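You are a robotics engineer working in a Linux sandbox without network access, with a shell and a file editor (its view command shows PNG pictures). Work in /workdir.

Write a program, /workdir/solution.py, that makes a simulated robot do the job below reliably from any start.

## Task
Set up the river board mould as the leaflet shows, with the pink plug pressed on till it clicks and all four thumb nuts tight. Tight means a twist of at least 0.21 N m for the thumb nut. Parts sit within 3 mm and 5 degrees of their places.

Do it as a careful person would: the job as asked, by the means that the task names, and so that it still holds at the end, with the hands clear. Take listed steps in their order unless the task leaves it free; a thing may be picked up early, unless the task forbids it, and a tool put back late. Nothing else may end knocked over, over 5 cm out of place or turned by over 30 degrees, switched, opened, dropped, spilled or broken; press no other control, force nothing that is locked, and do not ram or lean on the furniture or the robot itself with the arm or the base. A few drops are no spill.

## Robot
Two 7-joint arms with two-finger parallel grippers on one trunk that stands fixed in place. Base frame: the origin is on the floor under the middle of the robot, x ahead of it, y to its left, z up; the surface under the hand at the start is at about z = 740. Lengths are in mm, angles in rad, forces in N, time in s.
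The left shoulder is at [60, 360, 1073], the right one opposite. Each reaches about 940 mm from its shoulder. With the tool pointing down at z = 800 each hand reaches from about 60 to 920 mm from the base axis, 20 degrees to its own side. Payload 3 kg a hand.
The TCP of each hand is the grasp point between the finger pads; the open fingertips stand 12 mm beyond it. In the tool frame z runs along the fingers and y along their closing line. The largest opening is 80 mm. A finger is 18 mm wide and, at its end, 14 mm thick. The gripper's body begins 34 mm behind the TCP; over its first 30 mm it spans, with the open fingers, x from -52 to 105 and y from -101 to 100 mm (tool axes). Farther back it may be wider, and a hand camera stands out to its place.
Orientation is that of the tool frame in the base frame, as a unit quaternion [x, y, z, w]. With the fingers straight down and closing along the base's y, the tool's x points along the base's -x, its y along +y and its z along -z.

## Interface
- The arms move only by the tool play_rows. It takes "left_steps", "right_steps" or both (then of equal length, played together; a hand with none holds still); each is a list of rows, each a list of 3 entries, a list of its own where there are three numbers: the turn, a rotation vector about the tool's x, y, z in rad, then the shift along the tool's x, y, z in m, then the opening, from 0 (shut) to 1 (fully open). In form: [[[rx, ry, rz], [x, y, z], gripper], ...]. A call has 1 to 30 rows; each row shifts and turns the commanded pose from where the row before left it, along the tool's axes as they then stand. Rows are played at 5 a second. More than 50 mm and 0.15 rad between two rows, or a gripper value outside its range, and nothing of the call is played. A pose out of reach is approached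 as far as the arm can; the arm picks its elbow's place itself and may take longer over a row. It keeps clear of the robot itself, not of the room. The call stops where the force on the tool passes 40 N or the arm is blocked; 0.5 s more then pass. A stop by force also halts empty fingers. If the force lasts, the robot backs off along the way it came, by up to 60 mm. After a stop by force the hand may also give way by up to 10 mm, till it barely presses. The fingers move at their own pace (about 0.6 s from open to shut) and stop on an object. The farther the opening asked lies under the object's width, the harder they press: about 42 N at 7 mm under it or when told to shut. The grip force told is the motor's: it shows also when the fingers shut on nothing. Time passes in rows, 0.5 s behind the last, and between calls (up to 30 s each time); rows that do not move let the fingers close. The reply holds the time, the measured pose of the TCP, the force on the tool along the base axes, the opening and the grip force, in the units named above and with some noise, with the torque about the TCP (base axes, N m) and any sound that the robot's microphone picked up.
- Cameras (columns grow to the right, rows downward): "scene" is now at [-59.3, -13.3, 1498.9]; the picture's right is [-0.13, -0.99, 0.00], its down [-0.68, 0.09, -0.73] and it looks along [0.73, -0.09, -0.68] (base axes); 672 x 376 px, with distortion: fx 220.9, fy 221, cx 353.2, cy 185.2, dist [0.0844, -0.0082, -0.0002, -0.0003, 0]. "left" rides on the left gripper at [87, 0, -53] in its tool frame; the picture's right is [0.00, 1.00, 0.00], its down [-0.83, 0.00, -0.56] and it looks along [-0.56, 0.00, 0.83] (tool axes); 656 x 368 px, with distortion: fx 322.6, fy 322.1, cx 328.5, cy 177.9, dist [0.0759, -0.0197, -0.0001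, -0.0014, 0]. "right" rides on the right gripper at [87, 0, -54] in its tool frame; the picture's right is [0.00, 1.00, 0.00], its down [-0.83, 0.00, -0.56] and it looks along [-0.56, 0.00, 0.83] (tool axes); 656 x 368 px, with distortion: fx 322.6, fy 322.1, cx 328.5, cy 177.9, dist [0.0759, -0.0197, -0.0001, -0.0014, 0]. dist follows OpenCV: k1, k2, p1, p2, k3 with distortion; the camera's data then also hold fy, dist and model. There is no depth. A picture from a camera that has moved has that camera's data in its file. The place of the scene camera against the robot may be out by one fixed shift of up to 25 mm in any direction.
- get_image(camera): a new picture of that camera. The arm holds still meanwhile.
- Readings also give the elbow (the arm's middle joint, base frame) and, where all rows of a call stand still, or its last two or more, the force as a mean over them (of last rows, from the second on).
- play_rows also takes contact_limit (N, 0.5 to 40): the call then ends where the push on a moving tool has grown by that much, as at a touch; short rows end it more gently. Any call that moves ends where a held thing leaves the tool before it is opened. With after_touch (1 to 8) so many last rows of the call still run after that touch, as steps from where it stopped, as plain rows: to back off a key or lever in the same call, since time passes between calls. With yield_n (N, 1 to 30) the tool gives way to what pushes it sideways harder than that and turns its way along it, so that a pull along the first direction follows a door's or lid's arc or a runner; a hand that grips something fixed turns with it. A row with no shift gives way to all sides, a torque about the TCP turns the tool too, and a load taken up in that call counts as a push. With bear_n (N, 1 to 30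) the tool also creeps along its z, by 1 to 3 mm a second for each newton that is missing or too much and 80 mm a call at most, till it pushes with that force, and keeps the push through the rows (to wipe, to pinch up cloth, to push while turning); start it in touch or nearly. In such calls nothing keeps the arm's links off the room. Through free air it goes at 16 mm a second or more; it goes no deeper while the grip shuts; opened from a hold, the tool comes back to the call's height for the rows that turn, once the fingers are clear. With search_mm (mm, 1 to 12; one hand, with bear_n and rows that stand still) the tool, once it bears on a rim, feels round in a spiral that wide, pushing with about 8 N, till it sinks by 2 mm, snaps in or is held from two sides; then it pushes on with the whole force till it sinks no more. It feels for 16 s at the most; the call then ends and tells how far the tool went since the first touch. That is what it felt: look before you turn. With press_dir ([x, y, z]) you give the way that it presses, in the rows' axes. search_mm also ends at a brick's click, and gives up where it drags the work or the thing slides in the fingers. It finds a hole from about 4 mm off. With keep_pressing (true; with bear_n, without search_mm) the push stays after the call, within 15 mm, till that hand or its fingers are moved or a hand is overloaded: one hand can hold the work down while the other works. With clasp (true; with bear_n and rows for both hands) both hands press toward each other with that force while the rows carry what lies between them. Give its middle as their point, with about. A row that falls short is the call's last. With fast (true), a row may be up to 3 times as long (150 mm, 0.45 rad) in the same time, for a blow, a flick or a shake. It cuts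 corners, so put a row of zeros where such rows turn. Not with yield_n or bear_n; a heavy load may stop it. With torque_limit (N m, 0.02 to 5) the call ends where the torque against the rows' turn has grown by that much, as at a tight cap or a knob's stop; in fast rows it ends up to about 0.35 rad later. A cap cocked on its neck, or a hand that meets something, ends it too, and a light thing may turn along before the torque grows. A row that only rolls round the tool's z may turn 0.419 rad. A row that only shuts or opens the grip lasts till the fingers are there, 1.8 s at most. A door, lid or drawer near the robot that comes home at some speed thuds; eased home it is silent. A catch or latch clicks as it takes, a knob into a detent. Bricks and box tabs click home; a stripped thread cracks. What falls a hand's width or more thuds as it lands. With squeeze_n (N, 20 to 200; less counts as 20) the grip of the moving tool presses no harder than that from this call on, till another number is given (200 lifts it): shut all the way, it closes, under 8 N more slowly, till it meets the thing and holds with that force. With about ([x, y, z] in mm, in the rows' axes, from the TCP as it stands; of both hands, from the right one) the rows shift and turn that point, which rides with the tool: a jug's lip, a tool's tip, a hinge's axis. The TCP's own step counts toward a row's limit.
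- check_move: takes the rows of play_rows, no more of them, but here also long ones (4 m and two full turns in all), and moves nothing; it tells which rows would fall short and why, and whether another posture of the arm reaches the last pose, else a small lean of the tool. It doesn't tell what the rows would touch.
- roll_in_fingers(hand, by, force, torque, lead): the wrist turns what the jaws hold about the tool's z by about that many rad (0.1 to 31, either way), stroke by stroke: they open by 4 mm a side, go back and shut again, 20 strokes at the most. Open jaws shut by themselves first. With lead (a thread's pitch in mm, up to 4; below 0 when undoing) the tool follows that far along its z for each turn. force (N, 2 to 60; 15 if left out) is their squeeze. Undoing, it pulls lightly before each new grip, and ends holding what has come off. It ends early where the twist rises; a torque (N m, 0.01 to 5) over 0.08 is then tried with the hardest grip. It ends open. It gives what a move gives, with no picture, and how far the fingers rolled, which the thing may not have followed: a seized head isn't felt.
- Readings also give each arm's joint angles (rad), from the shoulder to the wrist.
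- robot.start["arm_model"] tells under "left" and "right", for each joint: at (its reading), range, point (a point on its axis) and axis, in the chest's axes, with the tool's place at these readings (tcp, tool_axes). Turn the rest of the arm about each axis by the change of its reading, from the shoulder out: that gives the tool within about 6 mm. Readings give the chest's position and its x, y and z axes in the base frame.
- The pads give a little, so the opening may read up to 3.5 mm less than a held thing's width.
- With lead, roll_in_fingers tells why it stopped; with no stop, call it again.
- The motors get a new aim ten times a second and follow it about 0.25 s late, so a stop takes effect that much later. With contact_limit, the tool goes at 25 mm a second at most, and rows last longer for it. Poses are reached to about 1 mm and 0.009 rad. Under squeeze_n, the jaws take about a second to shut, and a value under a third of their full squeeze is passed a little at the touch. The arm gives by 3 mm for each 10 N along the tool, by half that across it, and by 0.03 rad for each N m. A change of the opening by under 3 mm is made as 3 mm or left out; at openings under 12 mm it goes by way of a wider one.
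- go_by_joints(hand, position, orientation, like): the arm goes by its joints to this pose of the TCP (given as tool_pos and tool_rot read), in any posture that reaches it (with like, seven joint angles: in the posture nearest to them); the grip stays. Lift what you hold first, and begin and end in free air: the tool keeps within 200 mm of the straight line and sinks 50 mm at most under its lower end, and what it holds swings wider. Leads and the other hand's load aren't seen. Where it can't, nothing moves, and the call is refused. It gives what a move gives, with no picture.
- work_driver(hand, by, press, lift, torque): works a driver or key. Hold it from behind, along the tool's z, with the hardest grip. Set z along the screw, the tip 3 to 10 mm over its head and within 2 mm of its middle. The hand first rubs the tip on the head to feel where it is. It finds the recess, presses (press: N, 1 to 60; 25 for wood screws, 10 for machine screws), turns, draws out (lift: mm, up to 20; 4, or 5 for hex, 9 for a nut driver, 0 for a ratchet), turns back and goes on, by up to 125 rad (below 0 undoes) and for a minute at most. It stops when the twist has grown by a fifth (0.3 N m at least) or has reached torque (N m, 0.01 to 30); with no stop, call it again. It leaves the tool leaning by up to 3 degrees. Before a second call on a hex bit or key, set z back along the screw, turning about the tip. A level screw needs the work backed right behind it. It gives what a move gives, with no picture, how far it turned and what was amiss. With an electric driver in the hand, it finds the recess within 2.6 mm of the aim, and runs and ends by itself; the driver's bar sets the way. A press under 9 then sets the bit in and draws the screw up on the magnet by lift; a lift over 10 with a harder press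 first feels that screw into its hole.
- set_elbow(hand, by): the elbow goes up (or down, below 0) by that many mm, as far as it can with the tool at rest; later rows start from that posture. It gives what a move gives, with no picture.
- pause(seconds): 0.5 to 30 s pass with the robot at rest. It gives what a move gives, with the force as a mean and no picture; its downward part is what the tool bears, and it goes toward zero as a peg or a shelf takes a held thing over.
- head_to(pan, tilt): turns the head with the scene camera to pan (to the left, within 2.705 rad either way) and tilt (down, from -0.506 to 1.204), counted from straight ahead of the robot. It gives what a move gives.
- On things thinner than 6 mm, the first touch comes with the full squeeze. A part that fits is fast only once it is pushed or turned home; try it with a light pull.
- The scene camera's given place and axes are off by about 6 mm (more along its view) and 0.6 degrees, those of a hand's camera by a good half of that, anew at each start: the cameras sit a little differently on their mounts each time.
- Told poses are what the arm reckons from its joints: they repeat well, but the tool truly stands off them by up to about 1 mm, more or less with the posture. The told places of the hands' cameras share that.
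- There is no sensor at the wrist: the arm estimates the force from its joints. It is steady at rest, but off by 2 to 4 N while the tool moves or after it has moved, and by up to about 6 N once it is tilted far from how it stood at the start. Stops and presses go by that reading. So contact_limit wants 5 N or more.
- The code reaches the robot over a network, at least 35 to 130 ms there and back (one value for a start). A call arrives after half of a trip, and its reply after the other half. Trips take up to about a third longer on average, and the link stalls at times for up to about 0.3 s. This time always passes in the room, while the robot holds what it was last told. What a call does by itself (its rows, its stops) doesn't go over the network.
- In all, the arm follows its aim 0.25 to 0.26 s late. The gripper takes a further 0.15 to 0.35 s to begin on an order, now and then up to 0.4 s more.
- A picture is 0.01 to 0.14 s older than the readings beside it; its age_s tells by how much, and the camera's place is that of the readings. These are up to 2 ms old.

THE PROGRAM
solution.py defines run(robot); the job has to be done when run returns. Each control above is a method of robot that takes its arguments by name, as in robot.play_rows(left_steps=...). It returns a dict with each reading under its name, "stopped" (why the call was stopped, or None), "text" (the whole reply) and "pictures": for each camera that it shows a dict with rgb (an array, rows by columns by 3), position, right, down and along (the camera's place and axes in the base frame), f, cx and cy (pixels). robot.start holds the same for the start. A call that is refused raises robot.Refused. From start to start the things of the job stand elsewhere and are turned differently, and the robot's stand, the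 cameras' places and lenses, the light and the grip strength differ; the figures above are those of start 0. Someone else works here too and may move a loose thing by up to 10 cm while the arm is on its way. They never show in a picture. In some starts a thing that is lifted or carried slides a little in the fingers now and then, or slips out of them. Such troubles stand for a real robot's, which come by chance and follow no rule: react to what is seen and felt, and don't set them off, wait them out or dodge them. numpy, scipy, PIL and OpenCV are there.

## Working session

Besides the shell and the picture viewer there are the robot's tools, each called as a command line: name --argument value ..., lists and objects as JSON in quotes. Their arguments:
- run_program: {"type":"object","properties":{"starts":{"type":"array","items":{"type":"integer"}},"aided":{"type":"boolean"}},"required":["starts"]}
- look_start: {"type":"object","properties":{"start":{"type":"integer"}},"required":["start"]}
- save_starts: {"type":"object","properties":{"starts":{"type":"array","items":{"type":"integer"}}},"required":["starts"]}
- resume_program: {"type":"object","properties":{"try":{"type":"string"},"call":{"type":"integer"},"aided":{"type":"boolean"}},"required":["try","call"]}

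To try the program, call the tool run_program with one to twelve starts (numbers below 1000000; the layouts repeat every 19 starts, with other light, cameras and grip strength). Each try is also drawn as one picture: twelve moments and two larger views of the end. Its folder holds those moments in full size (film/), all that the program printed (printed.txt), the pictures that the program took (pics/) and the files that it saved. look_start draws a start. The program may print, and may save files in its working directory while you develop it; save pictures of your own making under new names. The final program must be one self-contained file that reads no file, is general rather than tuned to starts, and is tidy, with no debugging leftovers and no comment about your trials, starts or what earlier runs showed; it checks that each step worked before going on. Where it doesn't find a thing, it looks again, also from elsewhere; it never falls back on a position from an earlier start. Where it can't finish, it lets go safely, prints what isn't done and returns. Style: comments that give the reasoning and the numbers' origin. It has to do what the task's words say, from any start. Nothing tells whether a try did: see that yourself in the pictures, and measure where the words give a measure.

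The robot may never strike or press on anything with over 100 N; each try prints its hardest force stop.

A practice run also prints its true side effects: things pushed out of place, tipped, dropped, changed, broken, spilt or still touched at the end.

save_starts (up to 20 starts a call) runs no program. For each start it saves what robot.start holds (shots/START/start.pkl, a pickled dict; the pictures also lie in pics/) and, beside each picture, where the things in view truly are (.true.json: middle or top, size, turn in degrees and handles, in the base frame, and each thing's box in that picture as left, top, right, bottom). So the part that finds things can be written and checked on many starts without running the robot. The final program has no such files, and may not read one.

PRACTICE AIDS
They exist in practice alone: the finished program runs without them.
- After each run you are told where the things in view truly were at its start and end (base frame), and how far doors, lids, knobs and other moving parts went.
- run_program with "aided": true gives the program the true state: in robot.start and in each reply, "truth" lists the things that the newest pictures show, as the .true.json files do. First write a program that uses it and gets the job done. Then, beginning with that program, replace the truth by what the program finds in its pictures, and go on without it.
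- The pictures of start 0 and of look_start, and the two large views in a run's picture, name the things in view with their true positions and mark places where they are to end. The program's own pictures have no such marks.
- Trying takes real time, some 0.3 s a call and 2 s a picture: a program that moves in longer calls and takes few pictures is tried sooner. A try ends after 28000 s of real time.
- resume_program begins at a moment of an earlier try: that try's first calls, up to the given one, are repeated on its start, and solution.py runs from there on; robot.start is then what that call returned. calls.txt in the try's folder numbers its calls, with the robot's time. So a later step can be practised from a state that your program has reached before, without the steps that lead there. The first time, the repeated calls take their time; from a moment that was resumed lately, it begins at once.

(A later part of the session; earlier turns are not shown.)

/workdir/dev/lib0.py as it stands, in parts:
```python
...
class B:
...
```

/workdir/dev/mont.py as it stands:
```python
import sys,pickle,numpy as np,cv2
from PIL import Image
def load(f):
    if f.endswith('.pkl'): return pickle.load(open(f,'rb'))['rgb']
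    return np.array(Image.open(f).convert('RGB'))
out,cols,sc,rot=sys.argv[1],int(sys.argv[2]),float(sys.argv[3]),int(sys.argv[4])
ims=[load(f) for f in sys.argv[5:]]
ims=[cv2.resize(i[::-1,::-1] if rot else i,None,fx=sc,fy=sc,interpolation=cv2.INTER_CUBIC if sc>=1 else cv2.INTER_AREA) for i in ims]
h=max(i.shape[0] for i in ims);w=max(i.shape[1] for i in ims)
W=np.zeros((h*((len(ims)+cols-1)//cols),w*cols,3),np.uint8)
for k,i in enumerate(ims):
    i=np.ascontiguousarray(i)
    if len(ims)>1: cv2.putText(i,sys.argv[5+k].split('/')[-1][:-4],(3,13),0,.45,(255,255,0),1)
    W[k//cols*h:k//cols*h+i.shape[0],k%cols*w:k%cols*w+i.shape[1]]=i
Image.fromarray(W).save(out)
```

```bash
cd /workdir; cut -c1-170 runs/006_start0/printed.txt | grep -v '^right go\|^left go'; grep ' go ' runs/006_start0/printed.txt | awk '{print}' | cut -c1-90 | head -30
```

```text
taken dict_keys(['stopped', 'text', 'taken', 'truth', 'pictures'])
r0 [ 86.56  -0.45 -53.38] [-0.5632  0.0013  0.8264] [2.5000e-03 1.0001e+00 2.0000e-04] [0. 0. 0.]
r1 [ 86.75  -0.29 -53.04] [-0.5658  0.0009  0.8246] [ 8.e-04  1.e+00 -6.e-04] [0. 0. 0.]
r2 [ 87.01  -0.11 -53.11] [-5.636e-01 -6.000e-04  8.261e-01] [9.0e-04 1.0e+00 1.3e-03] [0.  0.  0.1]
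r3 [ 86.86   0.32 -53.33] [-0.5628 -0.001   0.8266] [0.0019 1.     0.0025] [0. 0. 0.]
r4 [ 86.71   0.24 -52.98] [-0.5632 -0.0018  0.8264] [6.000e-04 9.999e-01 2.600e-03] [0. 0. 0.]
r5 [ 8.720e+01 -6.000e-02 -5.334e+01] [-0.5631 -0.      0.8265] [0.e+00 1.e+00 1.e-04] [ 0.   0.  -0.1]
r6 [ 86.58  -0.38 -53.11] [-0.563   0.0013  0.8265] [-4.0e-04  1.0e+00 -1.7e-03] [0.  0.  0.1]
r7 [ 86.1   -0.15 -53.46] [-0.562   0.0025  0.8272] [ 0.0022  1.     -0.0016] [-0.1  0.   0. ]
r8 [ 86.1   -0.3  -53.55] [-0.5606  0.0019  0.828 ] [ 2.1000e-03  1.0001e+00 -9.0000e-04] [0. 0. 0.]
r9 [ 86.61  -0.38 -53.01] [-0.5641  0.0015  0.8257] [ 0.      1.     -0.0018] [0. 0. 0.]
r10 [ 86.8   -0.37 -53.04] [-0.5653  0.0014  0.8248] [2.7e-03 1.0e+00 1.0e-04] [0. 0. 0.]
r11 [ 87.16   0.16 -53.42] [-5.623e-01 -8.000e-04  8.270e-01] [-0.e+00  1.e+00  9.e-04] [0. 0. 0.]
r12 [ 86.39  -0.34 -53.54] [-0.5622  0.0027  0.827 ] [ 0.0019  1.     -0.002 ] [0. 0. 0.]
l0 [ 86.18   0.63 -53.52] [-0.5633  0.0009  0.8264] [ 1.4e-03  1.0e+00 -2.0e-04] [0. 0. 0.]
l1 [ 86.22   0.73 -53.42] [-0.5636  0.0022  0.8259] [ 0.0012  1.     -0.0019] [0.  0.1 0. ]
l2 [ 87.02   1.1  -53.4 ] [-5.628e-01  5.000e-04  8.266e-01] [0.001 1.    0.   ] [0. 0. 0.]
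l3 [ 86.62   0.61 -53.17] [-0.5605  0.0025  0.8282] [ 0.0022  1.     -0.0015] [0. 0. 0.]
l4 [ 87.63  -0.29 -52.91] [-5.599e-01  4.000e-04  8.286e-01] [1.8e-03 1.0e+00 6.0e-04] [0. 0. 0.]
l5 [ 86.57   0.61 -53.39] [-0.5617  0.003   0.8274] [ 0.0012  1.     -0.0027] [0. 0. 0.]
l6 [ 85.74   0.19 -53.69] [-0.5634  0.0012  0.8263] [ 1.4e-03  1.0e+00 -5.0e-04] [0. 0. 0.]
l7 [ 85.8    0.17 -53.54] [-0.5641  0.0015  0.8257] [ 2.1e-03  1.0e+00 -5.0e-04] [0. 0. 0.]
l8 [ 86.03  -0.74 -53.44] [-5.633e-01  3.000e-04  8.262e-01] [1.3000e-03 1.0001e+00 6.0000e-04] [0. 0. 0.]
l9 [ 86.4    0.83 -53.43] [-0.5629  0.0019  0.8266] [ 2.2e-03  1.0e+00 -7.0e-04] [0. 0. 0.]
l10 [ 87.     0.32 -53.2 ] [-0.5605  0.001   0.8281] [2.3e-03 1.0e+00 3.0e-04] [0. 0. 0.]
left go [ 500  420 1050] err [ 0.4 -0.2  0.1] [ 0.   -0.11  0.11] F [-1.5, -1.2, -1.2] gap
right go [ 608.6 -116.4  994.4] err [0.3 0.4 0.2] [-0.11 -0.   -0.05] F [0.3, -0.5, -0.5] 
right go [ 706.7 -113.   947. ] err [ 0.   0.5 -0.3] [-0.21  0.17  0.13] F [0.2, -0.9, 1.6
right go [ 672.9 -185.4  911.7] err [0.4 0.4 0.4] [ 0.25 -0.05  0.16] F [0.7, 0.9, 0.4] ga
right go [ 709.8 -194.6  969.6] err [ 0.6  0.1 -1.1] [-0.24 -0.09 -0.06] F [0.2, 0.5, -0.1
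right go [ 707.  -113.3  947. ] err [-0.2 -0.1  0.4] [ 0.13 -0.1   0.24] F [0.3, 0.7, 1.1]
right go [ 651.3 -172.7  969.6] err [-0.1  0.4  0.5] [ 0.11  0.05 -0.23] F [1.1, 0.4, 0.1]
right go [647.3 -57.3 969.6] err [ 0.3  0.3 -0.4] [-0.45 -0.19 -0.07] F [-0.6, -0.8, 0.3] 
right go [705.7 -74.7 962.6] err [-0.4 -0.2  0.6] [ 0.31  0.11 -0.36] F [0.5, -1.8, -0.7] 
right go [ 701.6 -123.1  966.1] err [0.4 0.8 0.2] [-0.12  0.26  0.15] F [0.7, -1.0, -0.4] 
right go [665.9 -91.1 980.8] err [ 0.1 -1.2  0.2] [ 0.36 -0.4  -0.03] F [-0.2, -0.5, -1.4]
right go [ 703.6 -413.3 1008.2] err [0.2 0.3 0.7] [-0.26  0.44  0.32] F [0.8, 0.0, -0.3] g
right go [ 740.6 -452.4  980.8] err [ 0.4  0.3 -0.1] [ 0.16 -0.25  0.26] F [-0.6, 0.1, 0.1
right go [ 737.8 -371.8  980.8] err [-0.2 -1.  -0.5] [ 0.31 -0.05 -0.29] F [0.4, -0.7, -1.
right go [ 500 -420 1050] err [ 0.8 -0.2  1. ] [-0.34  0.11  0.  ] F [-0.3, -0.4, 0.3] gap
left go [620.1 -66.8 994.4] err [-0.9  1.4 -0. ] [0.17 0.19 0.12] F [-0.7, -3.8, -1.1] gap
left go [660.4 -76.6 936.5] err [-1.1 -1.3  0.4] [-0.15 -0.07 -0.17] F [-2.2, -2.4, -3.1] 
left go [704.2 -31.4 969.6] err [-0.4  0.4  0.5] [ 0.    0.   -0.22] F [-2.1, -1.3, -2.0] 
left go [714.2 -99.5 946.3] err [-1.4  7.1  2. ] [-1.37  0.29  2.71] F [0.5, -1.0, -0.8] g
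left go [ 679.5 -118.8  964.4] err [-1.1 -0.3 -0.2] [ 0.27 -0.14 -0.53] F [1.7, -1.3, -2.7
left go [690.  -33.2 969.6] err [ 0.2  0.1 -0.1] [ 0.09 -0.07  0.18] F [0.1, 0.3, -1.4] ga
left go [623.7 -65.9 969.6] err [0.3 0.5 0.1] [-0.46 -0.01  0.18] F [-0.8, -0.6, -0.9] gap
left go [ 682.7  186.3 1008.2] err [-0.6 -1.4 -0.2] [0.19 0.22 0.17] F [-0.9, -1.5, 0.4] g
left go [719.6 147.3 980.8] err [0.6 0.1 0.7] [ 0.12 -0.03 -0.17] F [-2.0, -2.3, -2.2] gap
left go [716.8 227.9 980.8] err [ 0.1  0.2 -0.4] [-0.15  0.05 -0.11] F [-2.3, -1.8, -2.7] 
left go [721.3 118.6 944.4] err [0.1 1.4 0.1] [-0.07  0.05 -0.14] F [0.8, -1.2, -0.7] gap 
```

```bash
cd /workdir
cat > dev/vis0.py <<'E'
import numpy as np, cv2, pickle
from scipy.spatial.transform import Rotation as Rot
def T_of(R,p):
    T=np.eye(4);T[:3,:3]=R;T[:3,3]=p;return T
def twist(v): return T_of(Rot.from_rotvec(v[3:]).as_matrix(),v[:3])
def flat(x,y,z,a): return T_of(Rot.from_euler('z',a).as_matrix(),[x,y,z])
def app(T,P): return P@T[:3,:3].T+T[:3,3]
class V:
    def __init__(s,f):
        p=pickle.load(open(f,'rb')); s.p=p; s.name=f; s.rgb=p['rgb']
        R=Rot.from_matrix(np.array([p['right'],p['down'],p['along']]).T).as_matrix()
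        s.told=T_of(R,p['position']); s.T=s.told
        s.tool=T_of(p['tool'][1],p['tool'][0])
        s.img=cv2.GaussianBlur(np.sqrt(s.rgb.astype(np.float32)+8)*16,(0,0),0.6)
    def proj(s,P,T=None):
        T=s.T if T is None else T
        c=(P-T[:3,3])@T[:3,:3]; x=c[...,0]/c[...,2]; y=c[...,1]/c[...,2]
        k1,k2,p1,p2,k3=s.p['dist']; r=x*x+y*y; k=1+k1*r+k2*r*r
        return np.stack([s.p['f']*(x*k+2*p1*x*y+p2*(r+2*x*x))+s.p['cx'],s.p['fy']*(y*k+p1*(r+2*y*y)+2*p2*x*y)+s.p['cy']],-1)
    def back(s,uv,z):
        p=s.p;K=np.array([[p['f'],0,p['cx']],[0,p['fy'],p['cy']],[0,0,1]])
        n=cv2.undistortPoints(np.array(uv,float).reshape(-1,1,2),K,np.array(p['dist'],float))[:,0]
        d=np.c_[n,np.ones(len(n))]@s.T[:3,:3].T
        return s.T[:3,3]+d*((z-s.T[2,3])/d[:,2])[:,None]
def edges(v,P,Tn,w):
    uv=v.proj(P); t=v.proj(P+Tn*.1)-uv; t/=np.linalg.norm(t,axis=1)[:,None]; n=t[:,::-1]*[1,-1]
    o=np.arange(-w-1,w+1.01,.5)
    pr=0
    for k in(-1,0,1):
        q=(uv[:,None]+n[:,None]*o[None,:,None]+k*t[:,None]).astype(np.float32)
        pr=pr+cv2.remap(v.img,q[...,0],q[...,1],cv2.INTER_CUBIC)/3
    g=np.linalg.norm(pr[:,2:]-pr[:,:-2],axis=2); oo=o[1:-1]
    i=np.clip(g[:,1:-1].argmax(1)+1,1,len(oo)-2); r=np.arange(len(P))
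    a,b,c=g[r,i-1],g[r,i],g[r,i+1]; d=oo[i]+.5*np.clip(.5*(a-c)/np.minimum(a-2*b+c,-1e-6),-1,1)
    m=uv+n*d[:,None]
    ok=(b>6)&(m[:,0]>4)&(m[:,0]<652)&(m[:,1]>4)&(m[:,1]<364)&~((m[:,1]>270)&(abs(m[:,0]-328)>100))
    return m,n,ok
def rect(x0,x1,y0,y1,z,step=4):
    c=np.array([[x0,y0,z],[x1,y0,z],[x1,y1,z],[x0,y1,z]],float);P=[];T=[]
    for a,b in zip(c,np.roll(c,-1,0)):
        L=np.linalg.norm(b-a); n=max(2,int(L/step))
        for t in (np.arange(n)+.5)/n: P.append(a+(b-a)*t);T.append((b-a)/L)
    return np.array(P),np.array(T)
E
cat > dev/cal0.py <<'E'
from vis0 import *
import sys
from scipy.optimize import least_squares
np.set_printoptions(precision=2,suppress=True,linewidth=200)
MOUNT=T_of(np.array([[0,1,0],[-.8268,0,-.5625],[-.5625,0,.8268]]).T,[86.6,0,-53.3])
P,Tn=rect(-80,80,-140,140,0)
out={}
for h,N in(('r',10),('l',7)):
  for mode in('cam','tool'):
    vs=[V(f'../runs/006_start0/{h}{i}.pkl') for i in range(N)]
    x=np.array([0,0,0,0,0,0,707,-113,764,np.radians(2)])
    def cam(v,x): return (v.told if mode=='cam' else v.tool@MOUNT)@twist(x[:6])
    for w in(8,6,4,2,2):
        obs=[]
        for v in vs:
            v.T=cam(v,x); B=flat(*x[6:]); m,n,ok=edges(v,app(B,P),Tn@B[:3,:3].T,w); obs.append((v,P[ok],m[ok],n[ok]))
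        f=lambda x:[((v.proj(app(flat(*x[6:]),p),cam(v,x))-m)*n).sum(1) for v,p,m,n in obs]
        x=least_squares(lambda x:np.concatenate(f(x)),x,loss='cauchy',f_scale=.5,x_scale=[1,1,1,.003,.003,.003,1,1,1,.003]).x
    print(h,mode,x[:3],np.degrees(x[3:6]),x[6:9],np.degrees(x[9]),np.array([np.median(abs(r))*1.48 for r in f(x)]))
    out[h,mode]=x
pickle.dump(out,open('cal0.pkl','wb'))
E
cd dev; python3 cal0.py
```

```text
r cam [2.27 0.07 0.75] [-0.09 -0.39  0.45] [ 707.18 -112.94  770.92] 1.925177416758965 [0.2  0.12 0.12 0.37 0.29 0.2  0.23 0.31 0.18 0.16]
r tool [ 1.81  0.7  -0.41] [-0.09 -0.27  0.17] [ 706.83 -112.81  772.18] 2.1715063208674787 [0.18 0.35 0.16 0.23 0.16 0.5  0.17 0.16 0.26 0.18]
l cam [ 2.14  2.21 -1.17] [0.07 0.2  0.52] [ 709.31 -112.    772.6 ] 1.954566690001565 [0.2  0.17 0.32 0.38 0.12 0.21 0.47]
l tool [ 2.7   1.49 -0.1 ] [0.06 0.12 0.57] [ 708.02 -112.49  771.2 ] 1.8011519767748043 [0.21 0.15 0.53 0.21 0.13 0.16 0.17]
```

```bash
cd /workdir/dev; cat > rect.py <<'E'
from vis0 import *
from PIL import Image
cal=pickle.load(open('cal0.pkl','rb'))
B=flat(707,-113,0,np.radians(2))
def load(f,h):
    v=V(f); v.T=v.told@twist(cal[h,'cam'][:6]); return v
def ortho(v,o,ex,ey,u0,u1,v0,v1,s,grid=10):
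    U,Vv=np.meshgrid(np.arange(u0,u1,1/s),np.arange(v1,v0,-1/s))
    P=np.array(o)+U[...,None]*np.array(ex)+Vv[...,None]*np.array(ey)
    q=v.proj(app(B,P)).astype(np.float32); im=cv2.remap(v.rgb,q[...,0],q[...,1],cv2.INTER_CUBIC)
    im=(255*(im/255.)**.7).astype(np.uint8)
    for u in range(int(np.ceil(u0/grid))*grid,int(u1),grid):
        x=int(round((u-u0)*s)); cv2.line(im,(x,0),(x,8),(255,0,0)); im[::6,x]=(255,0,0); cv2.putText(im,str(u),(x+1,18),0,.33,(0,255,0))
    for u in range(int(np.ceil(v0/grid))*grid,int(v1),grid):
        y=min(im.shape[0]-1,int(round((v1-u)*s))); im[y,::6]=(255,0,0); cv2.putText(im,str(u),(1,y-1),0,.33,(0,255,0))
    return im
def save(ims,cols):
    h=max(i.shape[0] for i in ims);w=max(i.shape[1] for i in ims)
    W=np.zeros((h*((len(ims)+cols-1)//cols),w*cols,3),np.uint8)
    for k,i in enumerate(ims): W[k//cols*h:k//cols*h+i.shape[0],k%cols*w:k%cols*w+i.shape[1]]=i
    Image.fromarray(W).save('v.png')
if __name__=='__main__':
    D='../runs/004_start0/'
    ims=[ortho(load(D+'r_f.pkl','r'),[-80,0,0],[0,-1,0],[0,0,1],40,150,745,800,5),
     ortho(load(D+'r_f.pkl','r'),[-65,0,0],[0,-1,0],[0,0,1],20,130,765,840,5),
     ortho(load(D+'r_f.pkl','r'),[0,0,0],[0,-1,0],[0,0,1],40,150,755,800,5),
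     ortho(load('../runs/005_start0/g0.pkl','l'),[0,-303,0],[-1,0,0],[0,0,1],-20,100,745,790,5),
     ortho(load('../runs/005_start0/f03.pkl','r'),[0,-303,0],[-1,0,0],[0,0,1],-20,100,745,790,5),
     ortho(load('../runs/003_start0/leaf_all.pkl','r'),[128,0,0],[0,-1,0],[0,0,1],20,130,745,815,5),
     ]
    save(ims,3)
E
python3 rect.py
```

```text
(no output)
```

View /workdir/dev/v.png

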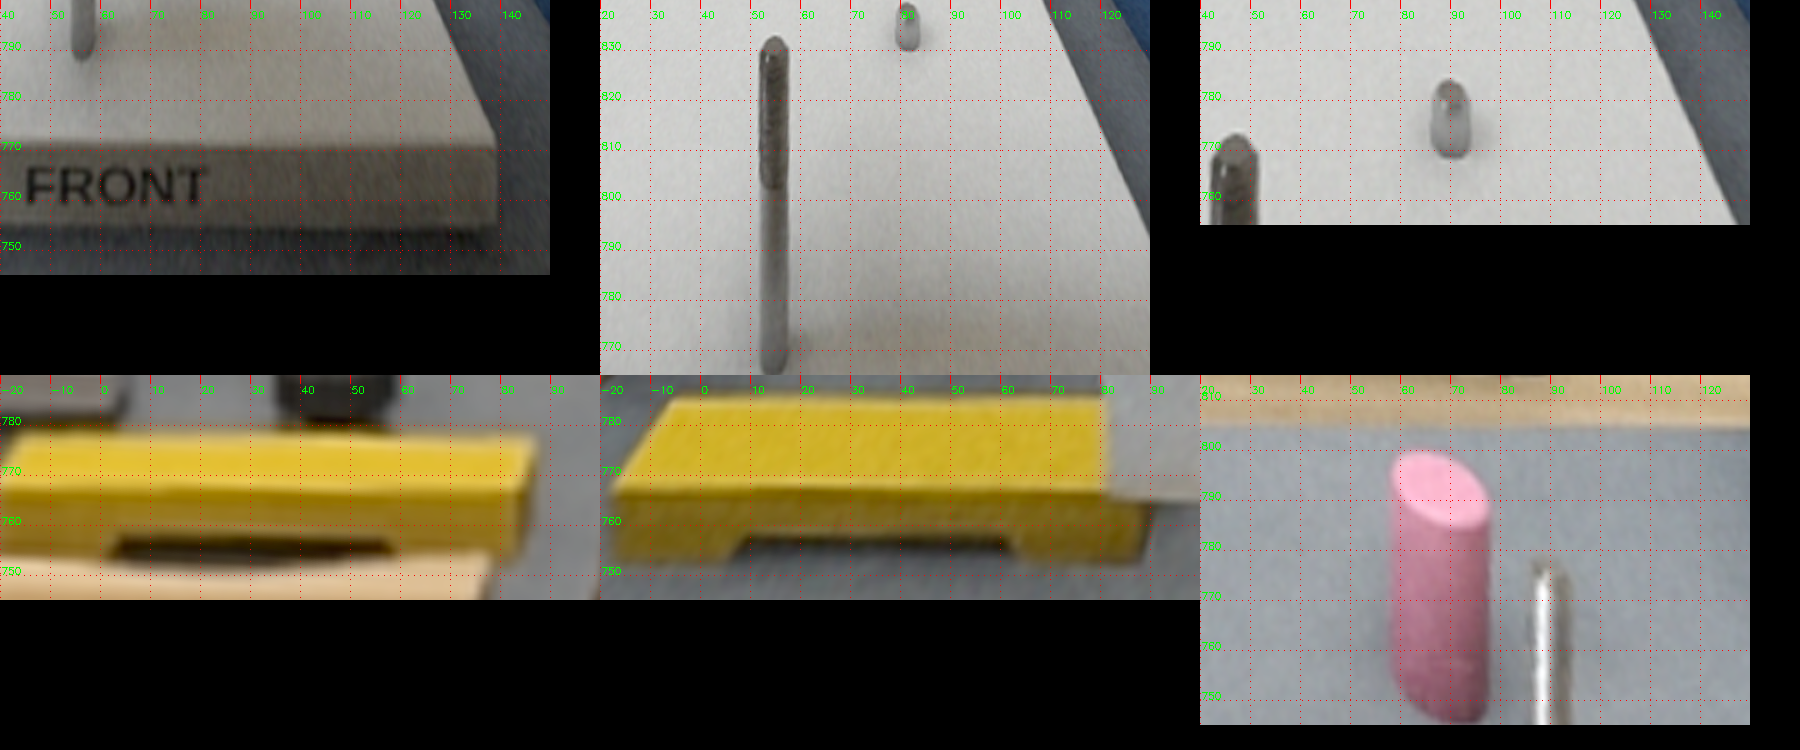

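```bash
cd /workdir/dev; cat > rect2.py <<'E'
from rect import *
D='../runs/004_start0/'
top=lambda f,h,z,u0,u1,v0,v1,s:ortho(load(D+f+'.pkl',h),[0,0,z],[1,0,0],[0,1,0],u0,u1,v0,v1,s)
ims=[top('r_side','r',772,-100,140,-280,-220,4),top('l_side','l',772,-100,140,220,280,4),
 top('r_b','r',788,70,190,-205,-165,8),top('r_a','r',788,-105,15,-205,-165,8),
 top('r_c','r',770,60,180,-390,-350,8),top('r_c','r',763,30,150,-448,-408,8),
 top('r_d','r',768,-70,50,-450,-355,5),top('l_d','l',768,-70,50,355,450,5)]
save(ims,2)
E
python3 rect2.py
```

```text
(no output)
```

View /workdir/dev/v.png

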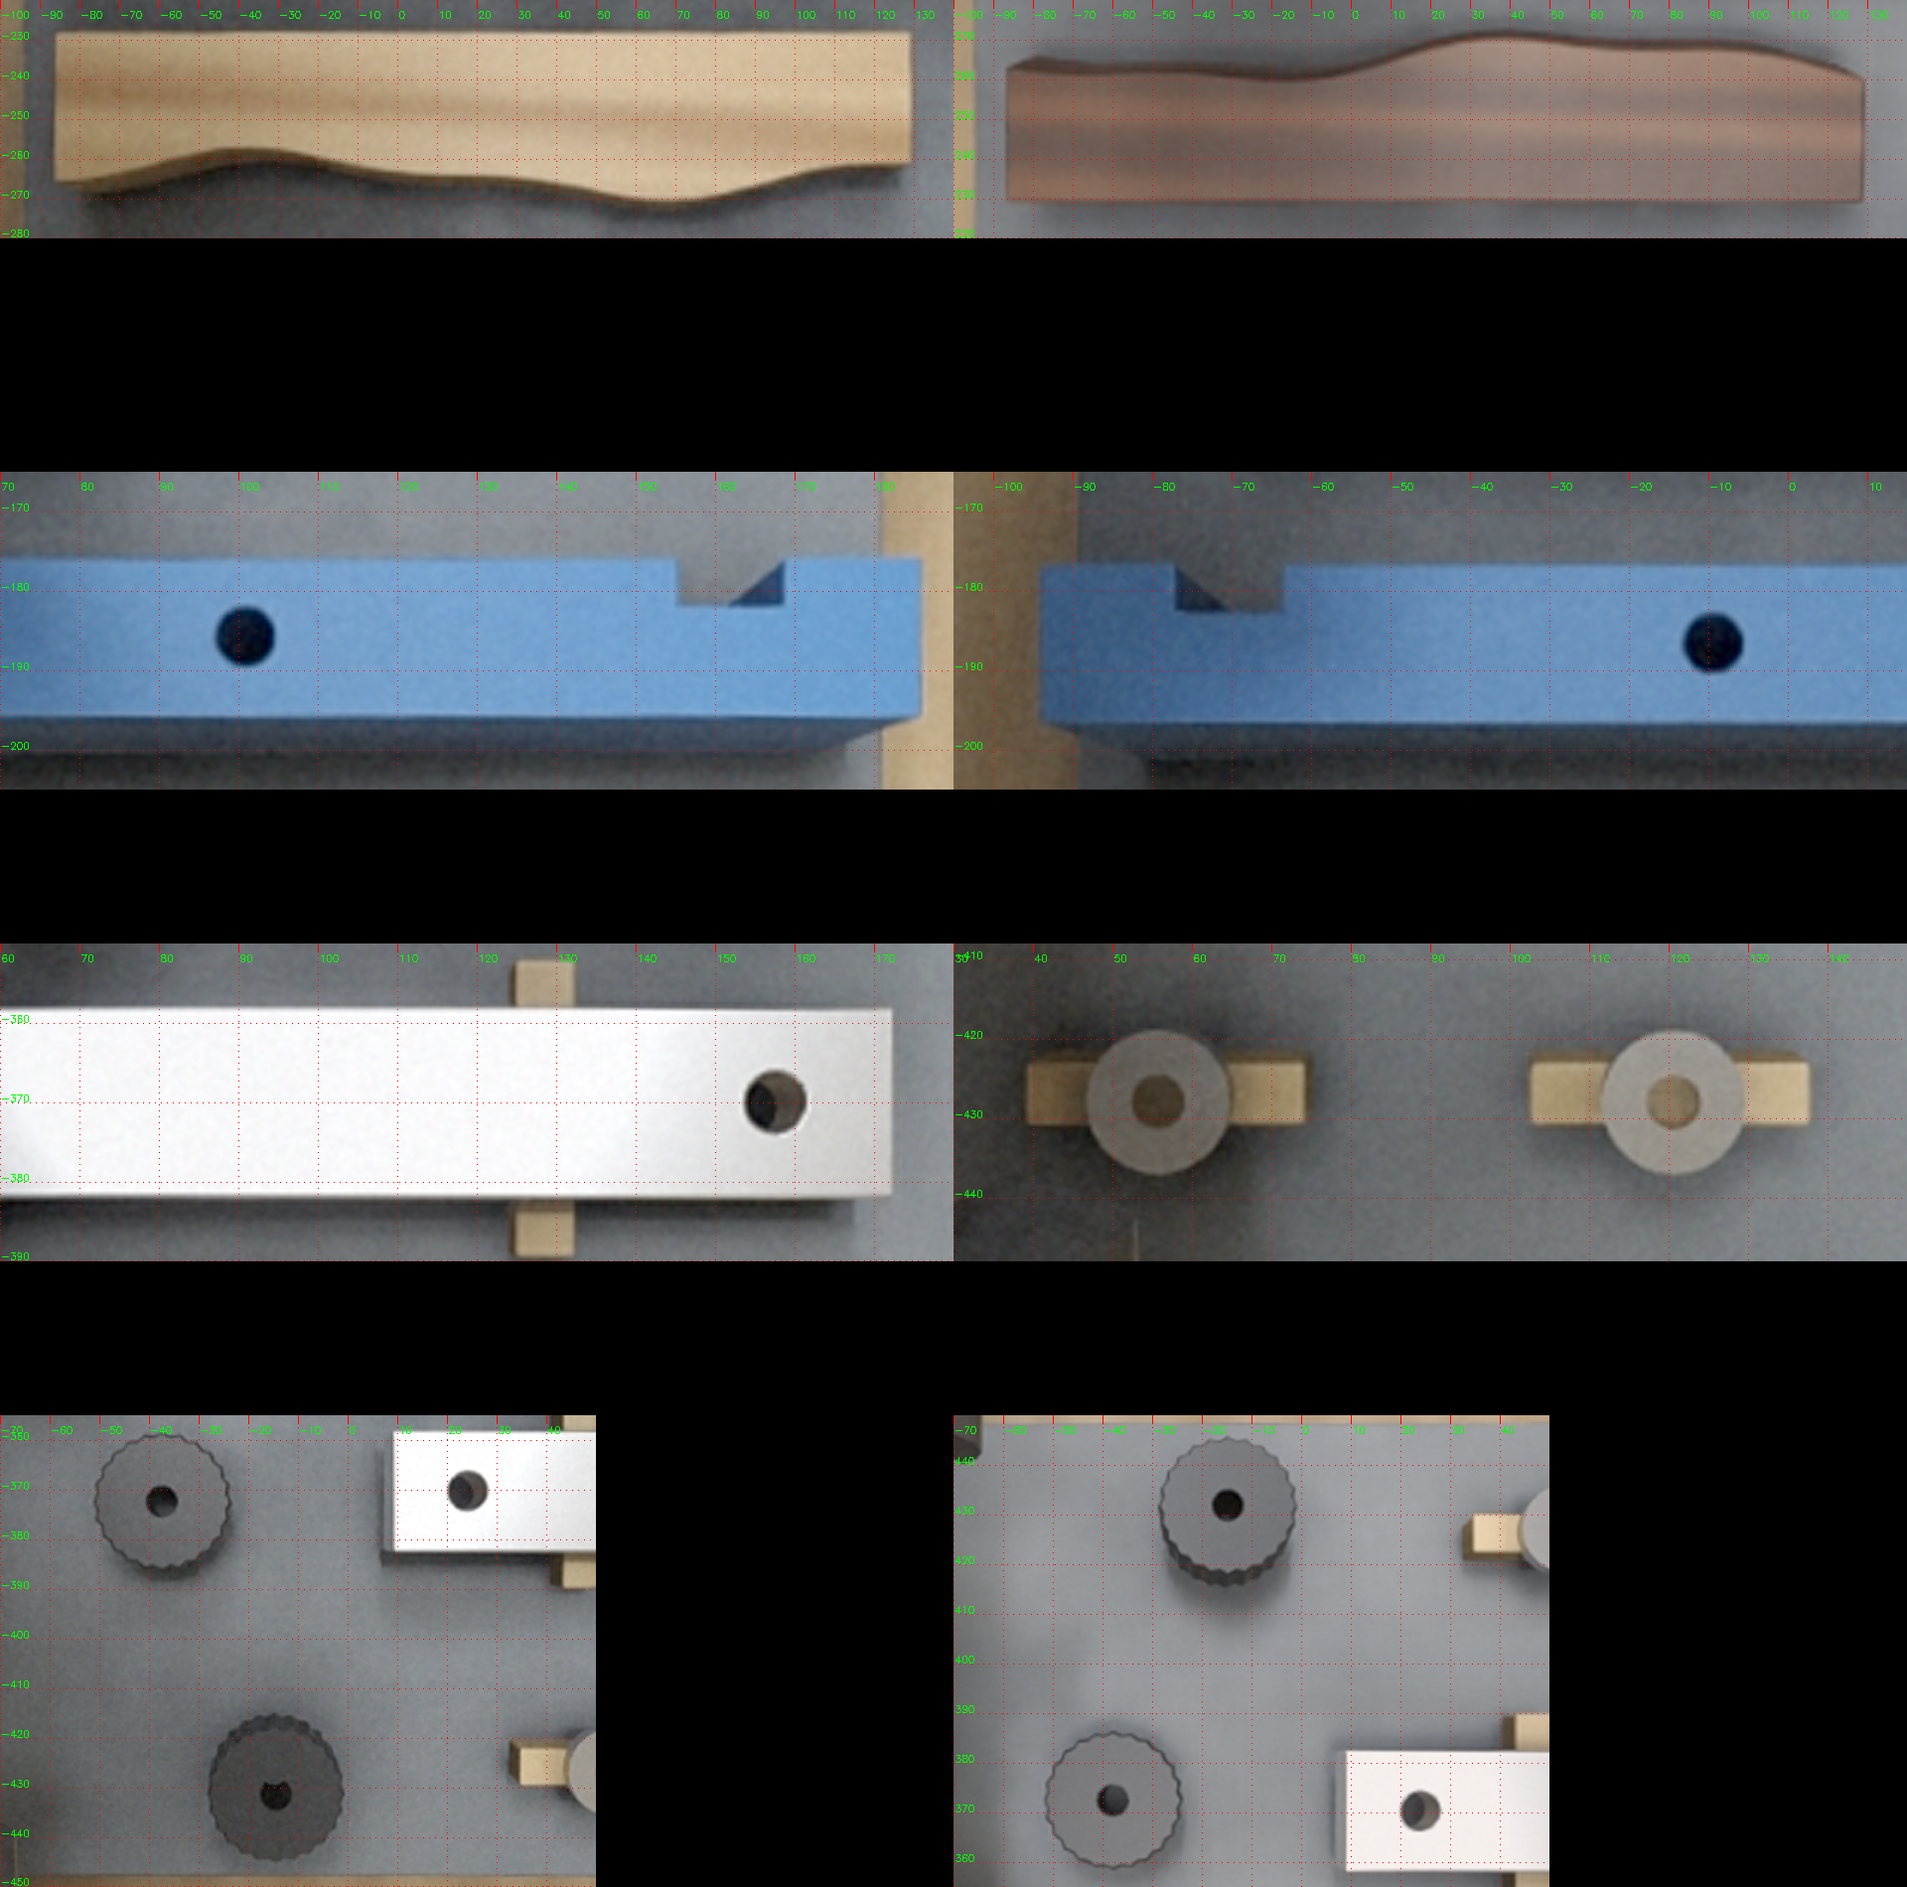

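```bash
cd /workdir
mkdir -p src; cat > src/10_geometry.py <<'E'
# ---------------------------------------------------------------- geometry
# Poses are 4 x 4 matrices; lengths are in mm and angles in rad.

DEG = np.pi / 180
UP = np.array([0.0, 0.0, 1.0])


def pose(rotation=np.eye(3), position=(0, 0, 0)):
    result = np.eye(4)
    result[:3, :3], result[:3, 3] = rotation, position
    return result


def shift(x, y, z):
    return pose(position=(x, y, z))


def turn(x, y, z):
    """The pose that turns by a rotation vector."""
    return pose(cv2.Rodrigues(np.array([x, y, z], float))[0])


def level(x, y, z, yaw=0.0):
    return shift(x, y, z) @ turn(0, 0, yaw)


def from_twist(twist):
    return shift(*twist[:3]) @ turn(*twist[3:])


def to_twist(frame):
    return np.r_[frame[:3, 3], Rotation.from_matrix(frame[:3, :3]).as_rotvec()]


def inverse(frame):
    return pose(frame[:3, :3].T, -frame[:3, :3].T @ frame[:3, 3])


def carry(frame, points):
    return np.asarray(points) @ frame[:3, :3].T + frame[:3, 3]


def yaw_of(frame):
    return np.arctan2(frame[1, 0] - frame[0, 1], frame[0, 0] + frame[1, 1])


def lean_of(frame):
    return np.arccos(np.clip(frame[2, 2], -1, 1))


def wrap(angle, period=2 * np.pi):
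    return (angle + period / 2) % period - period / 2


def dot(a, b):
    return np.sum(a * b, axis=-1)


def unit(vectors):
    return vectors / np.maximum(norm(vectors, axis=-1, keepdims=True), 1e-9)


def rectangle(x0, x1, y0, y1):
    return np.array([[x0, y0], [x1, y0], [x1, y1], [x0, y1]], float)


def circle(x, y, radius, count):
    angles = np.arange(count) * 2 * np.pi / count
    return np.c_[x + radius * np.cos(angles), y + radius * np.sin(angles)]


def along(a, b, step):
    """Points about a step apart between a and b, none at the corners themselves."""
    count = max(1, round(norm(b - a) / step))
    return a + np.outer((np.arange(count) + 0.5) / count, b - a)


class Shape:
    """A rigid body: the edges that a camera sees of it, and convex solids that fill it."""

    def __init__(self):
        # An edge sample: its place and direction, the normals of its two faces, the ways
        # across these faces, and how far the picture may differ from the model there.
        self.edges = np.zeros((0, 7, 3))
        self.rods = []                      # cylinders, whose outline depends on the view
        self.solids = []                    # (normals, offsets): inside, normals . p < offsets
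        self.corners = np.zeros((0, 3))
        self.skin = np.zeros((0, 3))        # points all over the surface, to test for room

    def add_edge(self, points, direction, normals, ways, slack=0.0):
        rest = np.array([direction, *normals, *ways, [slack, 0, 0]], float)
        rows = [np.vstack([point, rest]) for point in points]
        self.edges = np.concatenate([self.edges, rows])

    def outline(self, polygon, z0, z1, step=3.0, bottom=True):
        """The edges of an upright prism; the polygon runs anticlockwise."""
        ring = np.c_[polygon, np.zeros(len(polygon))]
        sides = np.roll(ring, -1, axis=0) - ring
        outward = unit(np.cross(sides, UP))
        rise, width = UP * (z1 - z0), np.ptp(polygon, axis=0).min()
        for i, (start, side, out) in enumerate(zip(ring, sides, outward)):
            points = along(start, start + side, step)
            self.add_edge(points + UP * z1, unit(side), (UP, out), (-out * width, -rise))
            if bottom:                      # the shadow under a thing blurs its lower edge
                self.add_edge(points + UP * z0, unit(side), (-UP, out), (-out * width, rise), 0.5)
            if np.cross(unit(sides[i - 1]), unit(side))[2] > 0.7:
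                self.add_edge(along(start + UP * z0, start + UP * z1, step), UP,
                              (outward[i - 1], out), (-sides[i - 1], side))
        return self

    def fill(self, polygon, z0, z1):
        """A convex upright prism that hides things and takes up room."""
        ring = np.c_[polygon, np.zeros(len(polygon))]
        following = np.roll(ring, -1, axis=0)
        outward = unit(np.cross(following - ring, UP))
        self.solids.append((np.vstack([outward, UP, -UP]), np.r_[dot(outward, ring), z1, -z0]))
        self.corners = np.vstack([self.corners, ring + UP * z0, ring + UP * z1])
        rim = np.vstack([ring] + [along(a, b, 6) for a, b in zip(ring, following)])
        heights = np.linspace(z0, z1, 2 + int((z1 - z0) / 8))
        self.skin = np.vstack([self.skin] + [rim + UP * z for z in heights])
        return self

    def box(self, length, width, z0, z1, bottom=True):
        polygon = rectangle(-length / 2, length / 2, -width / 2, width / 2)
        return self.outline(polygon, z0, z1, bottom=bottom).fill(polygon, z0, z1)

    def rod(self, x, y, radius, z0, z1, top=True, bottom=True, slack=0.0):
        count, rise = max(12, int(3.5 * radius)), UP * (z1 - z0)
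        for out in np.c_[circle(0, 0, 1, count), np.zeros(count)]:
            point, direction, across = out * radius + [x, y, 0], np.cross(UP, out), -out * radius
            if top:
                self.add_edge([point + UP * z1], direction, (UP, out), (across, -rise), slack)
            if bottom:
                self.add_edge([point + UP * z0], direction, (-UP, out), (across, rise), 0.5)
        self.rods.append((x, y, radius, z0, z1, slack))
        return self.fill(circle(x, y, radius, 12), z0, z1)

    def hole(self, x, y, radius, z, facing=UP):
        for out in np.c_[circle(0, 0, 1, 16), np.zeros(16)]:
            self.add_edge([out * radius + [x, y, z]], np.cross(UP, out),
                          (facing, facing), (out * 2 * radius, -out * 2 * radius))
        return self

    def seen_from(self, eye):
        """The edge samples that face an eye (given in the body's own frame)."""
        sight = unit(eye - self.edges[:, 0])
        facing = dot(self.edges[:, 2:4], sight[:, None])
        samples = [self.edges[facing.max(axis=1) > 0.03]]
        for x, y, radius, z0, z1, slack in self.rods:
            distance = np.hypot(eye[0] - x, eye[1] - y)
            for side in (-1, 1) if distance > 1.5 * radius else ():
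                angle = np.arctan2(eye[1] - y, eye[0] - x) + side * np.arccos(radius / distance)
                out = np.array([np.cos(angle), np.sin(angle), 0])
                foot, toward = out * radius + [x, y, 0], side * np.cross(out, UP)
                rest = [UP, toward, -toward, -2 * radius * out, -2 * radius * out, [slack, 0, 0]]
                samples.append([[point, *rest] for point in
                                along(foot + UP * (z0 + 0.5), foot + UP * (z1 - 0.5), 2.0)])
        return np.concatenate(samples)

    def hides(self, eye, points, margin):
        """Which points lie behind the body, grown by a margin, as seen from the eye."""
        hidden = np.zeros(len(points), bool)
        for normals, offsets in self.solids:
            rate, room = (points - eye) @ normals.T, offsets + margin - normals @ eye
            cut = room / np.where(abs(rate) < 1e-9, 1e-9, rate)
            enter = np.where(rate < -1e-9, cut, 0).max(axis=1)
            leave = np.where(rate > -1e-9, cut, 1).min(axis=1)
            hidden |= enter < np.minimum(leave, 1)
        return hidden

    def distance(self, points):
        """About how far each point is from the body; below 0 inside it."""
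        return np.min([(points @ normals.T - offsets).max(axis=1)
                       for normals, offsets in self.solids], axis=0)
E
cat > dev/shapes0.py <<'E'
def base_shape():
    shape = Shape().box(160, 280, 3, 19)
    for x in (-67, 67):
        for y in (-55, 55):
            shape.rod(x, y, 3, 19, 80, top=False, bottom=False)
    return shape.rod(0, -90, 4, 19, 28, top=False, bottom=False)

def long_wall_shape():
    a,b=109.2,122.8
    polygon=[(-140,-10),(140,-10),(140,10),(b,10),(b,4),(a,4),(a,10),(-a,10),(-a,4),(-b,4),(-b,10),(-140,10)]
    shape=Shape().outline(np.array(polygon,float),0,36).fill(rectangle(-140,140,-10,4),0,36)
    for x0,x1 in((-140,-b),(-a,a),(b,140)): shape.fill(rectangle(x0,x1,-10,10),0,36)
    return shape.hole(-55,0,3.75,36).hole(55,0,3.75,36)

def slab_shape(widths,side):
    x=np.linspace(-108,108,len(widths)); half=max(widths)/2
    wave=np.c_[x,side*(np.array(widths)-half)]
    polygon=np.vstack([[[-108,-side*half],[108,-side*half]],wave[::-1]])[::side]
    shape=Shape().outline(polygon,0,20)
    for i in range(0,len(x)-1,4):
        w=min(widths[i:i+5]); ys=sorted([-side*half,side*(w-half)])
        shape.fill(rectangle(x[i],x[i+4],*ys),0,20)
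    return shape
MAPLE=np.interp(np.linspace(-108,108,37),[-108,-100,-90,-80,-70,-60,-50,-40,-30,-20,-10,0,10,20,30,40,50,60,70,80,90,100,108],[38,37.5,35.5,32.5,30,29,30,32.5,34.5,35.8,36.2,36.3,37,38.7,41,42.5,42.5,40.7,38,35.5,33.7,33.3,33.3])
WALNUT=np.interp(np.linspace(-108,108,37),[-108,-90,-70,-50,-40,-30,-20,-10,0,10,20,30,40,50,60,70,80,90,100,108],[32.5,31.5,32,31,30,30.5,32.5,35.5,39,40.7,41,40,39,38.5,38.5,38.5,37.7,36,33,31])
SH=dict(base=base_shape(),long=long_wall_shape(),end=Shape().box(124,12,0,36),maple=slab_shape(MAPLE,-1),walnut=slab_shape(WALNUT,1),
 block=Shape().box(106,24,6,16,bottom=False),bar=Shape().box(164,24,0,10).hole(-67,0,4,10).hole(67,0,4,10),
 washer=Shape().rod(0,0,9,0,3).hole(0,0,3.3,3),nut=Shape().rod(0,0,13.7,5,16,slack=.3).hole(0,0,3.1,16),plug=Shape().rod(0,0,9,0,40))
KIT=[('base',0,0,0,0),('plug',128,-68,0,0),('maple',20,-249.3,0,0),('walnut',20,248.5,0,0)]
for s in(-1,1):
    KIT+=[('long',45,186*s,0,np.pi*(s>0)),('end',115,315*s,0,0),('block',-35,315*s,0,0),('bar',90,370*s,8,0),('washer',55,428*s,8,0),('washer',120,428*s,8,0),('nut',-38,372*s,0,0),('nut',-15,431*s,0,0)]
E
cat > dev/ba.py <<'E'
import numpy as np,cv2,pickle,sys,glob
from numpy.linalg import norm
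from scipy.spatial.transform import Rotation
exec(open('../src/10_geometry.py').read()); exec(open('shapes0.py').read())
from vis0 import V
np.set_printoptions(precision=2,suppress=True,linewidth=200)
MOUNT=pose(Rotation.from_matrix(np.array([[0,1,0],[-.8268,0,-.5625],[-.5625,0,.8268]]).T).as_matrix(),[86.6,0,-53.3])
def hand_shape(gap):
    s=Shape()
    for k in(-1,1):
        y=sorted([k*gap/2,k*(gap/2+15)]); s.fill(rectangle(-9,9,*y),-8,12)
        y=sorted([k*(gap/2+4),k*(gap/2+27)]); s.fill(rectangle(-11,11,*y),-34,-6)
    return s
H=hand_shape(80)
def measure(v,th,things,w):
    sh,T=th; eye=v.T[:3,3]; E=sh.seen_from(carry(inverse(T),eye)); P=carry(T,E[:,0]); D=E[:,1:6]@T[:3,:3].T
    c=carry(inverse(v.T),P); k=(c[:,2]>20)&(abs(c[:,0])<1.1*c[:,2])&(abs(c[:,1])<.65*c[:,2]); E,P,D=E[k],P[k],D[k]
    uv=v.proj(P); k=(uv[:,0]>6)&(uv[:,0]<650)&(uv[:,1]>6)&(uv[:,1]<362); E,P,D,uv=E[k],P[k],D[k],uv[k]
    if len(P)<5: return None
    t=unit(v.proj(P+D[:,0]*.1)-uv); n=t[:,::-1]*[1,-1]; ok=np.ones(len(P),bool)
    for j in(0,1):
        wid=abs(dot(v.proj(P+D[:,3+j])-uv,n)); ok&=~((dot(D[:,1+j],eye-P)>0)&(wid<3.5))
    for s2,T2 in things+[(H,v.T@inverse(MOUNT))]:
        I=inverse(T2); 
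        if s2 is sh and T2 is T: ok&=~s2.hides(carry(I,eye),carry(I,P),-.4)
        else: ok&=~s2.hides(carry(I,eye),carry(I,P+unit(eye-P)*4),1.5)
    E,P,D,uv,t,n=[a[ok] for a in(E,P,D,uv,t,n)]
    if len(P)<5: return None
    o=np.arange(-w-1,w+1.01,.5); pr=0
    for k in(-1,0,1):
        q=(uv[:,None]+n[:,None]*o[None,:,None]+k*t[:,None]).astype(np.float32)
        pr=pr+cv2.remap(v.img,q[...,0],q[...,1],cv2.INTER_CUBIC)/3
    g=norm(pr[:,2:]-pr[:,:-2],axis=2); oo=o[1:-1]
    i=g[:,1:-1].argmax(1)+1; r=np.arange(len(P))
    a,b,c=g[r,i-1],g[r,i],g[r,i+1]; d=oo[i]+.25*(a-c)/np.minimum(a-2*b+c,-1e-6)
    ok=(b>5)&(b>=a)&(b>=c)
    G=np.stack([dot(v.proj(P+e*.05)-uv,n)/.05 for e in np.eye(3)],1)
    return E[ok],P[ok],G[ok],d[ok],b[ok]
def run(files,mode,gamma,verbose=True,vsig=(.5,.1)):
    vs=[V(f) for f in files]
    for v in vs:
        v.h=int(v.name.split('/')[-1][0]=='l'); v.img=cv2.GaussianBlur((v.rgb.astype(np.float32)/255+.02)**gamma*255/gamma,(0,0),.6)
    B=level(707,-113,752,2*DEG); T0=[B@level(*k[1:]) for k in KIT]
    nt,nv=len(KIT),len(vs); x=np.zeros((2+nt+nv,6)); x[0]=[2,0,.5,0,-.005,.007]; x[1]=[2,2,-1,0,.003,.009]
    sig=np.array([[5,5,5,.02,.02,.02]]*2+[[3,3,.02,1e-4,1e-4,.02]]*nt+[[vsig[0]]*3+[vsig[1]*DEG]*3]*nv); sig[2,2]=2
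    for w in(4,4,3,2,2,1.5,1.5,1.5):
        things=[(SH[k[0]],T@from_twist(x[2+i])) for i,(k,T) in enumerate(zip(KIT,T0))]
        A=np.diag(1/sig.ravel()**2); b=-(x/sig**2).ravel(); obs=[]
        for j,v in enumerate(vs):
            v.T=(v.told if mode=='cam' else v.tool@MOUNT)@from_twist(x[2+nt+j])@from_twist(x[v.h])
            for i,th in enumerate(things):
                m=measure(v,th,things,w)
                if m is None: continue
                E,P,G,d,st=m; g=G@th[1][:3,:3]; gc=G@v.T[:3,:3]; Jc=-np.c_[gc,np.cross(carry(inverse(v.T),P),gc)]
                J=np.c_[Jc,g,np.cross(E[:,0],g),Jc]; s2=.3**2+(E[:,6,0]*norm(G,axis=1))**2+(3/st)**2
                wt=1/s2/(1+d*d/(s2*w*w))/4
                idx=np.r_[6*v.h+np.arange(6),6*(2+i)+np.arange(6),6*(2+nt+j)+np.arange(6)]
                A[np.ix_(idx,idx)]+=J.T@(J*wt[:,None]); b[idx]+=J.T@(wt*d); obs.append((j,i,E,g,d,st))
        x+=np.linalg.solve(A,b).reshape(-1,6)
    D=lambda a:np.c_[a[:,:3],a[:,3:]/DEG]
    print(mode,gamma,'res',np.median(abs(np.concatenate([o[4] for o in obs])))*1.48,'view rms',np.sqrt((D(x[2+nt:])**2).mean(0)),'base',D(x[2:3])); print(D(x[:2]))
    if verbose:
        for k,th in zip(KIT,things): r=inverse(things[0][1])@th[1]; print(k,r[:3,3],round(wrap(yaw_of(r)-k[4])/DEG,2))
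    return vs,things,obs,x
FILES=sorted(glob.glob('../runs/006_start0/*.pkl')+glob.glob('../runs/004_start0/[rl]_*.pkl'))
if __name__=='__main__':
    run(FILES,'tool',1,False)
    for g in(.5,1.5,2.2): run(FILES,'cam',g,False)
    vs,things,obs,x=run(FILES,'cam',1)
    pickle.dump(([(v.name,v.T) for v in vs],[t[1] for t in things],obs,x),open('ba.pkl','wb'))
E
cd dev; time python3 ba.py
```

```text
tool 1 res 0.25003576546907424 view rms [0.43 0.35 0.34 0.07 0.08 0.05] base [[ 0.24  0.28  0.64 -0.01 -0.    0.07]]
[[ 1.75  0.09  0.   -0.14 -0.28  0.27]
 [ 1.41  1.67 -0.84  0.02  0.29  0.31]]
cam 0.5 res 0.2912953948974609 view rms [0.42 0.51 0.32 0.09 0.09 0.05] base [[ 0.55  0.21  0.7  -0.01 -0.01  0.  ]]
[[ 2.06  0.17  0.06 -0.14 -0.35  0.41]
 [ 1.46  1.74 -0.74 -0.    0.25  0.45]]
cam 1.5 res 0.2246329140663147 view rms [0.46 0.52 0.31 0.1  0.1  0.05] base [[ 0.42  0.22  0.61 -0.   -0.    0.01]]
[[ 1.99  0.16 -0.13 -0.14 -0.33  0.39]
 [ 1.5   1.73 -0.87 -0.01  0.23  0.44]]
cam 2.2 res 0.22453620851039885 view rms [0.53 0.52 0.32 0.11 0.11 0.06] base [[ 0.38  0.23  0.61 -0.   -0.    0.01]]
[[ 1.95  0.19 -0.3  -0.14 -0.32  0.38]
 [ 1.47  1.75 -1.04 -0.01  0.22  0.44]]
cam 1 res 0.25100669145584104 view rms [0.43 0.51 0.31 0.09 0.09 0.05] base [[ 0.48  0.21  0.64 -0.01 -0.01  0.  ]]
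[[ 2.03  0.15 -0.03 -0.14 -0.34  0.4 ]
 [ 1.49  1.73 -0.8  -0.01  0.24  0.45]]
('base', 0, 0, 0, 0) [0. 0. 0.] 0.0
('plug', 128, -68, 0, 0) [130.17 -70.07  -0.7 ] -0.0
('maple', 20, -249.3, 0, 0) [  20.07 -249.68   -0.7 ] -0.06
('walnut', 20, 248.5, 0, 0) [ 19.94 249.22  -0.65] -0.04
('long', 45, -186, 0, 0.0) [  45.07 -186.44   -0.56] -0.02
('end', 115, -315, 0, 0) [ 115.04 -315.55   -0.71] -0.09
('block', -35, -315, 0, 0) [ -35.1  -315.54   -0.7 ] -0.04
('bar', 90, -370, 8, 0) [  90.22 -370.81    7.3 ] -0.02
('washer', 55, -428, 8, 0) [  55.18 -429.02    7.32] -0.0
('washer', 120, -428, 8, 0) [ 120.48 -429.11    7.31] -0.0
('nut', -38, -372, 0, 0) [ -38.09 -372.71   -0.67] -0.0
('nut', -15, -431, 0, 0) [ -15.06 -431.9    -0.69] -0.0
('long', 45, 186, 0, 3.141592653589793) [ 45.02 186.39  -0.53] 0.0
('end', 115, 315, 0, 0) [115.01 315.57  -0.64] 0.1
('block', -35, 315, 0, 0) [-35.23 315.49  -0.64] 0.05
('bar', 90, 370, 8, 0) [ 90.13 370.77   7.37] 0.04
('washer', 55, 428, 8, 0) [ 55.01 429.08   7.4 ] -0.0
('washer', 120, 428, 8, 0) [120.32 429.17   7.39] -0.0
('nut', -38, 372, 0, 0) [-38.29 372.75  -0.6 ] -0.0
('nut', -15, 431, 0, 0) [-15.31 432.03  -0.6 ] -0.0
real	2m11.371s
user	2m6.466s
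sys	0m0.477s
```

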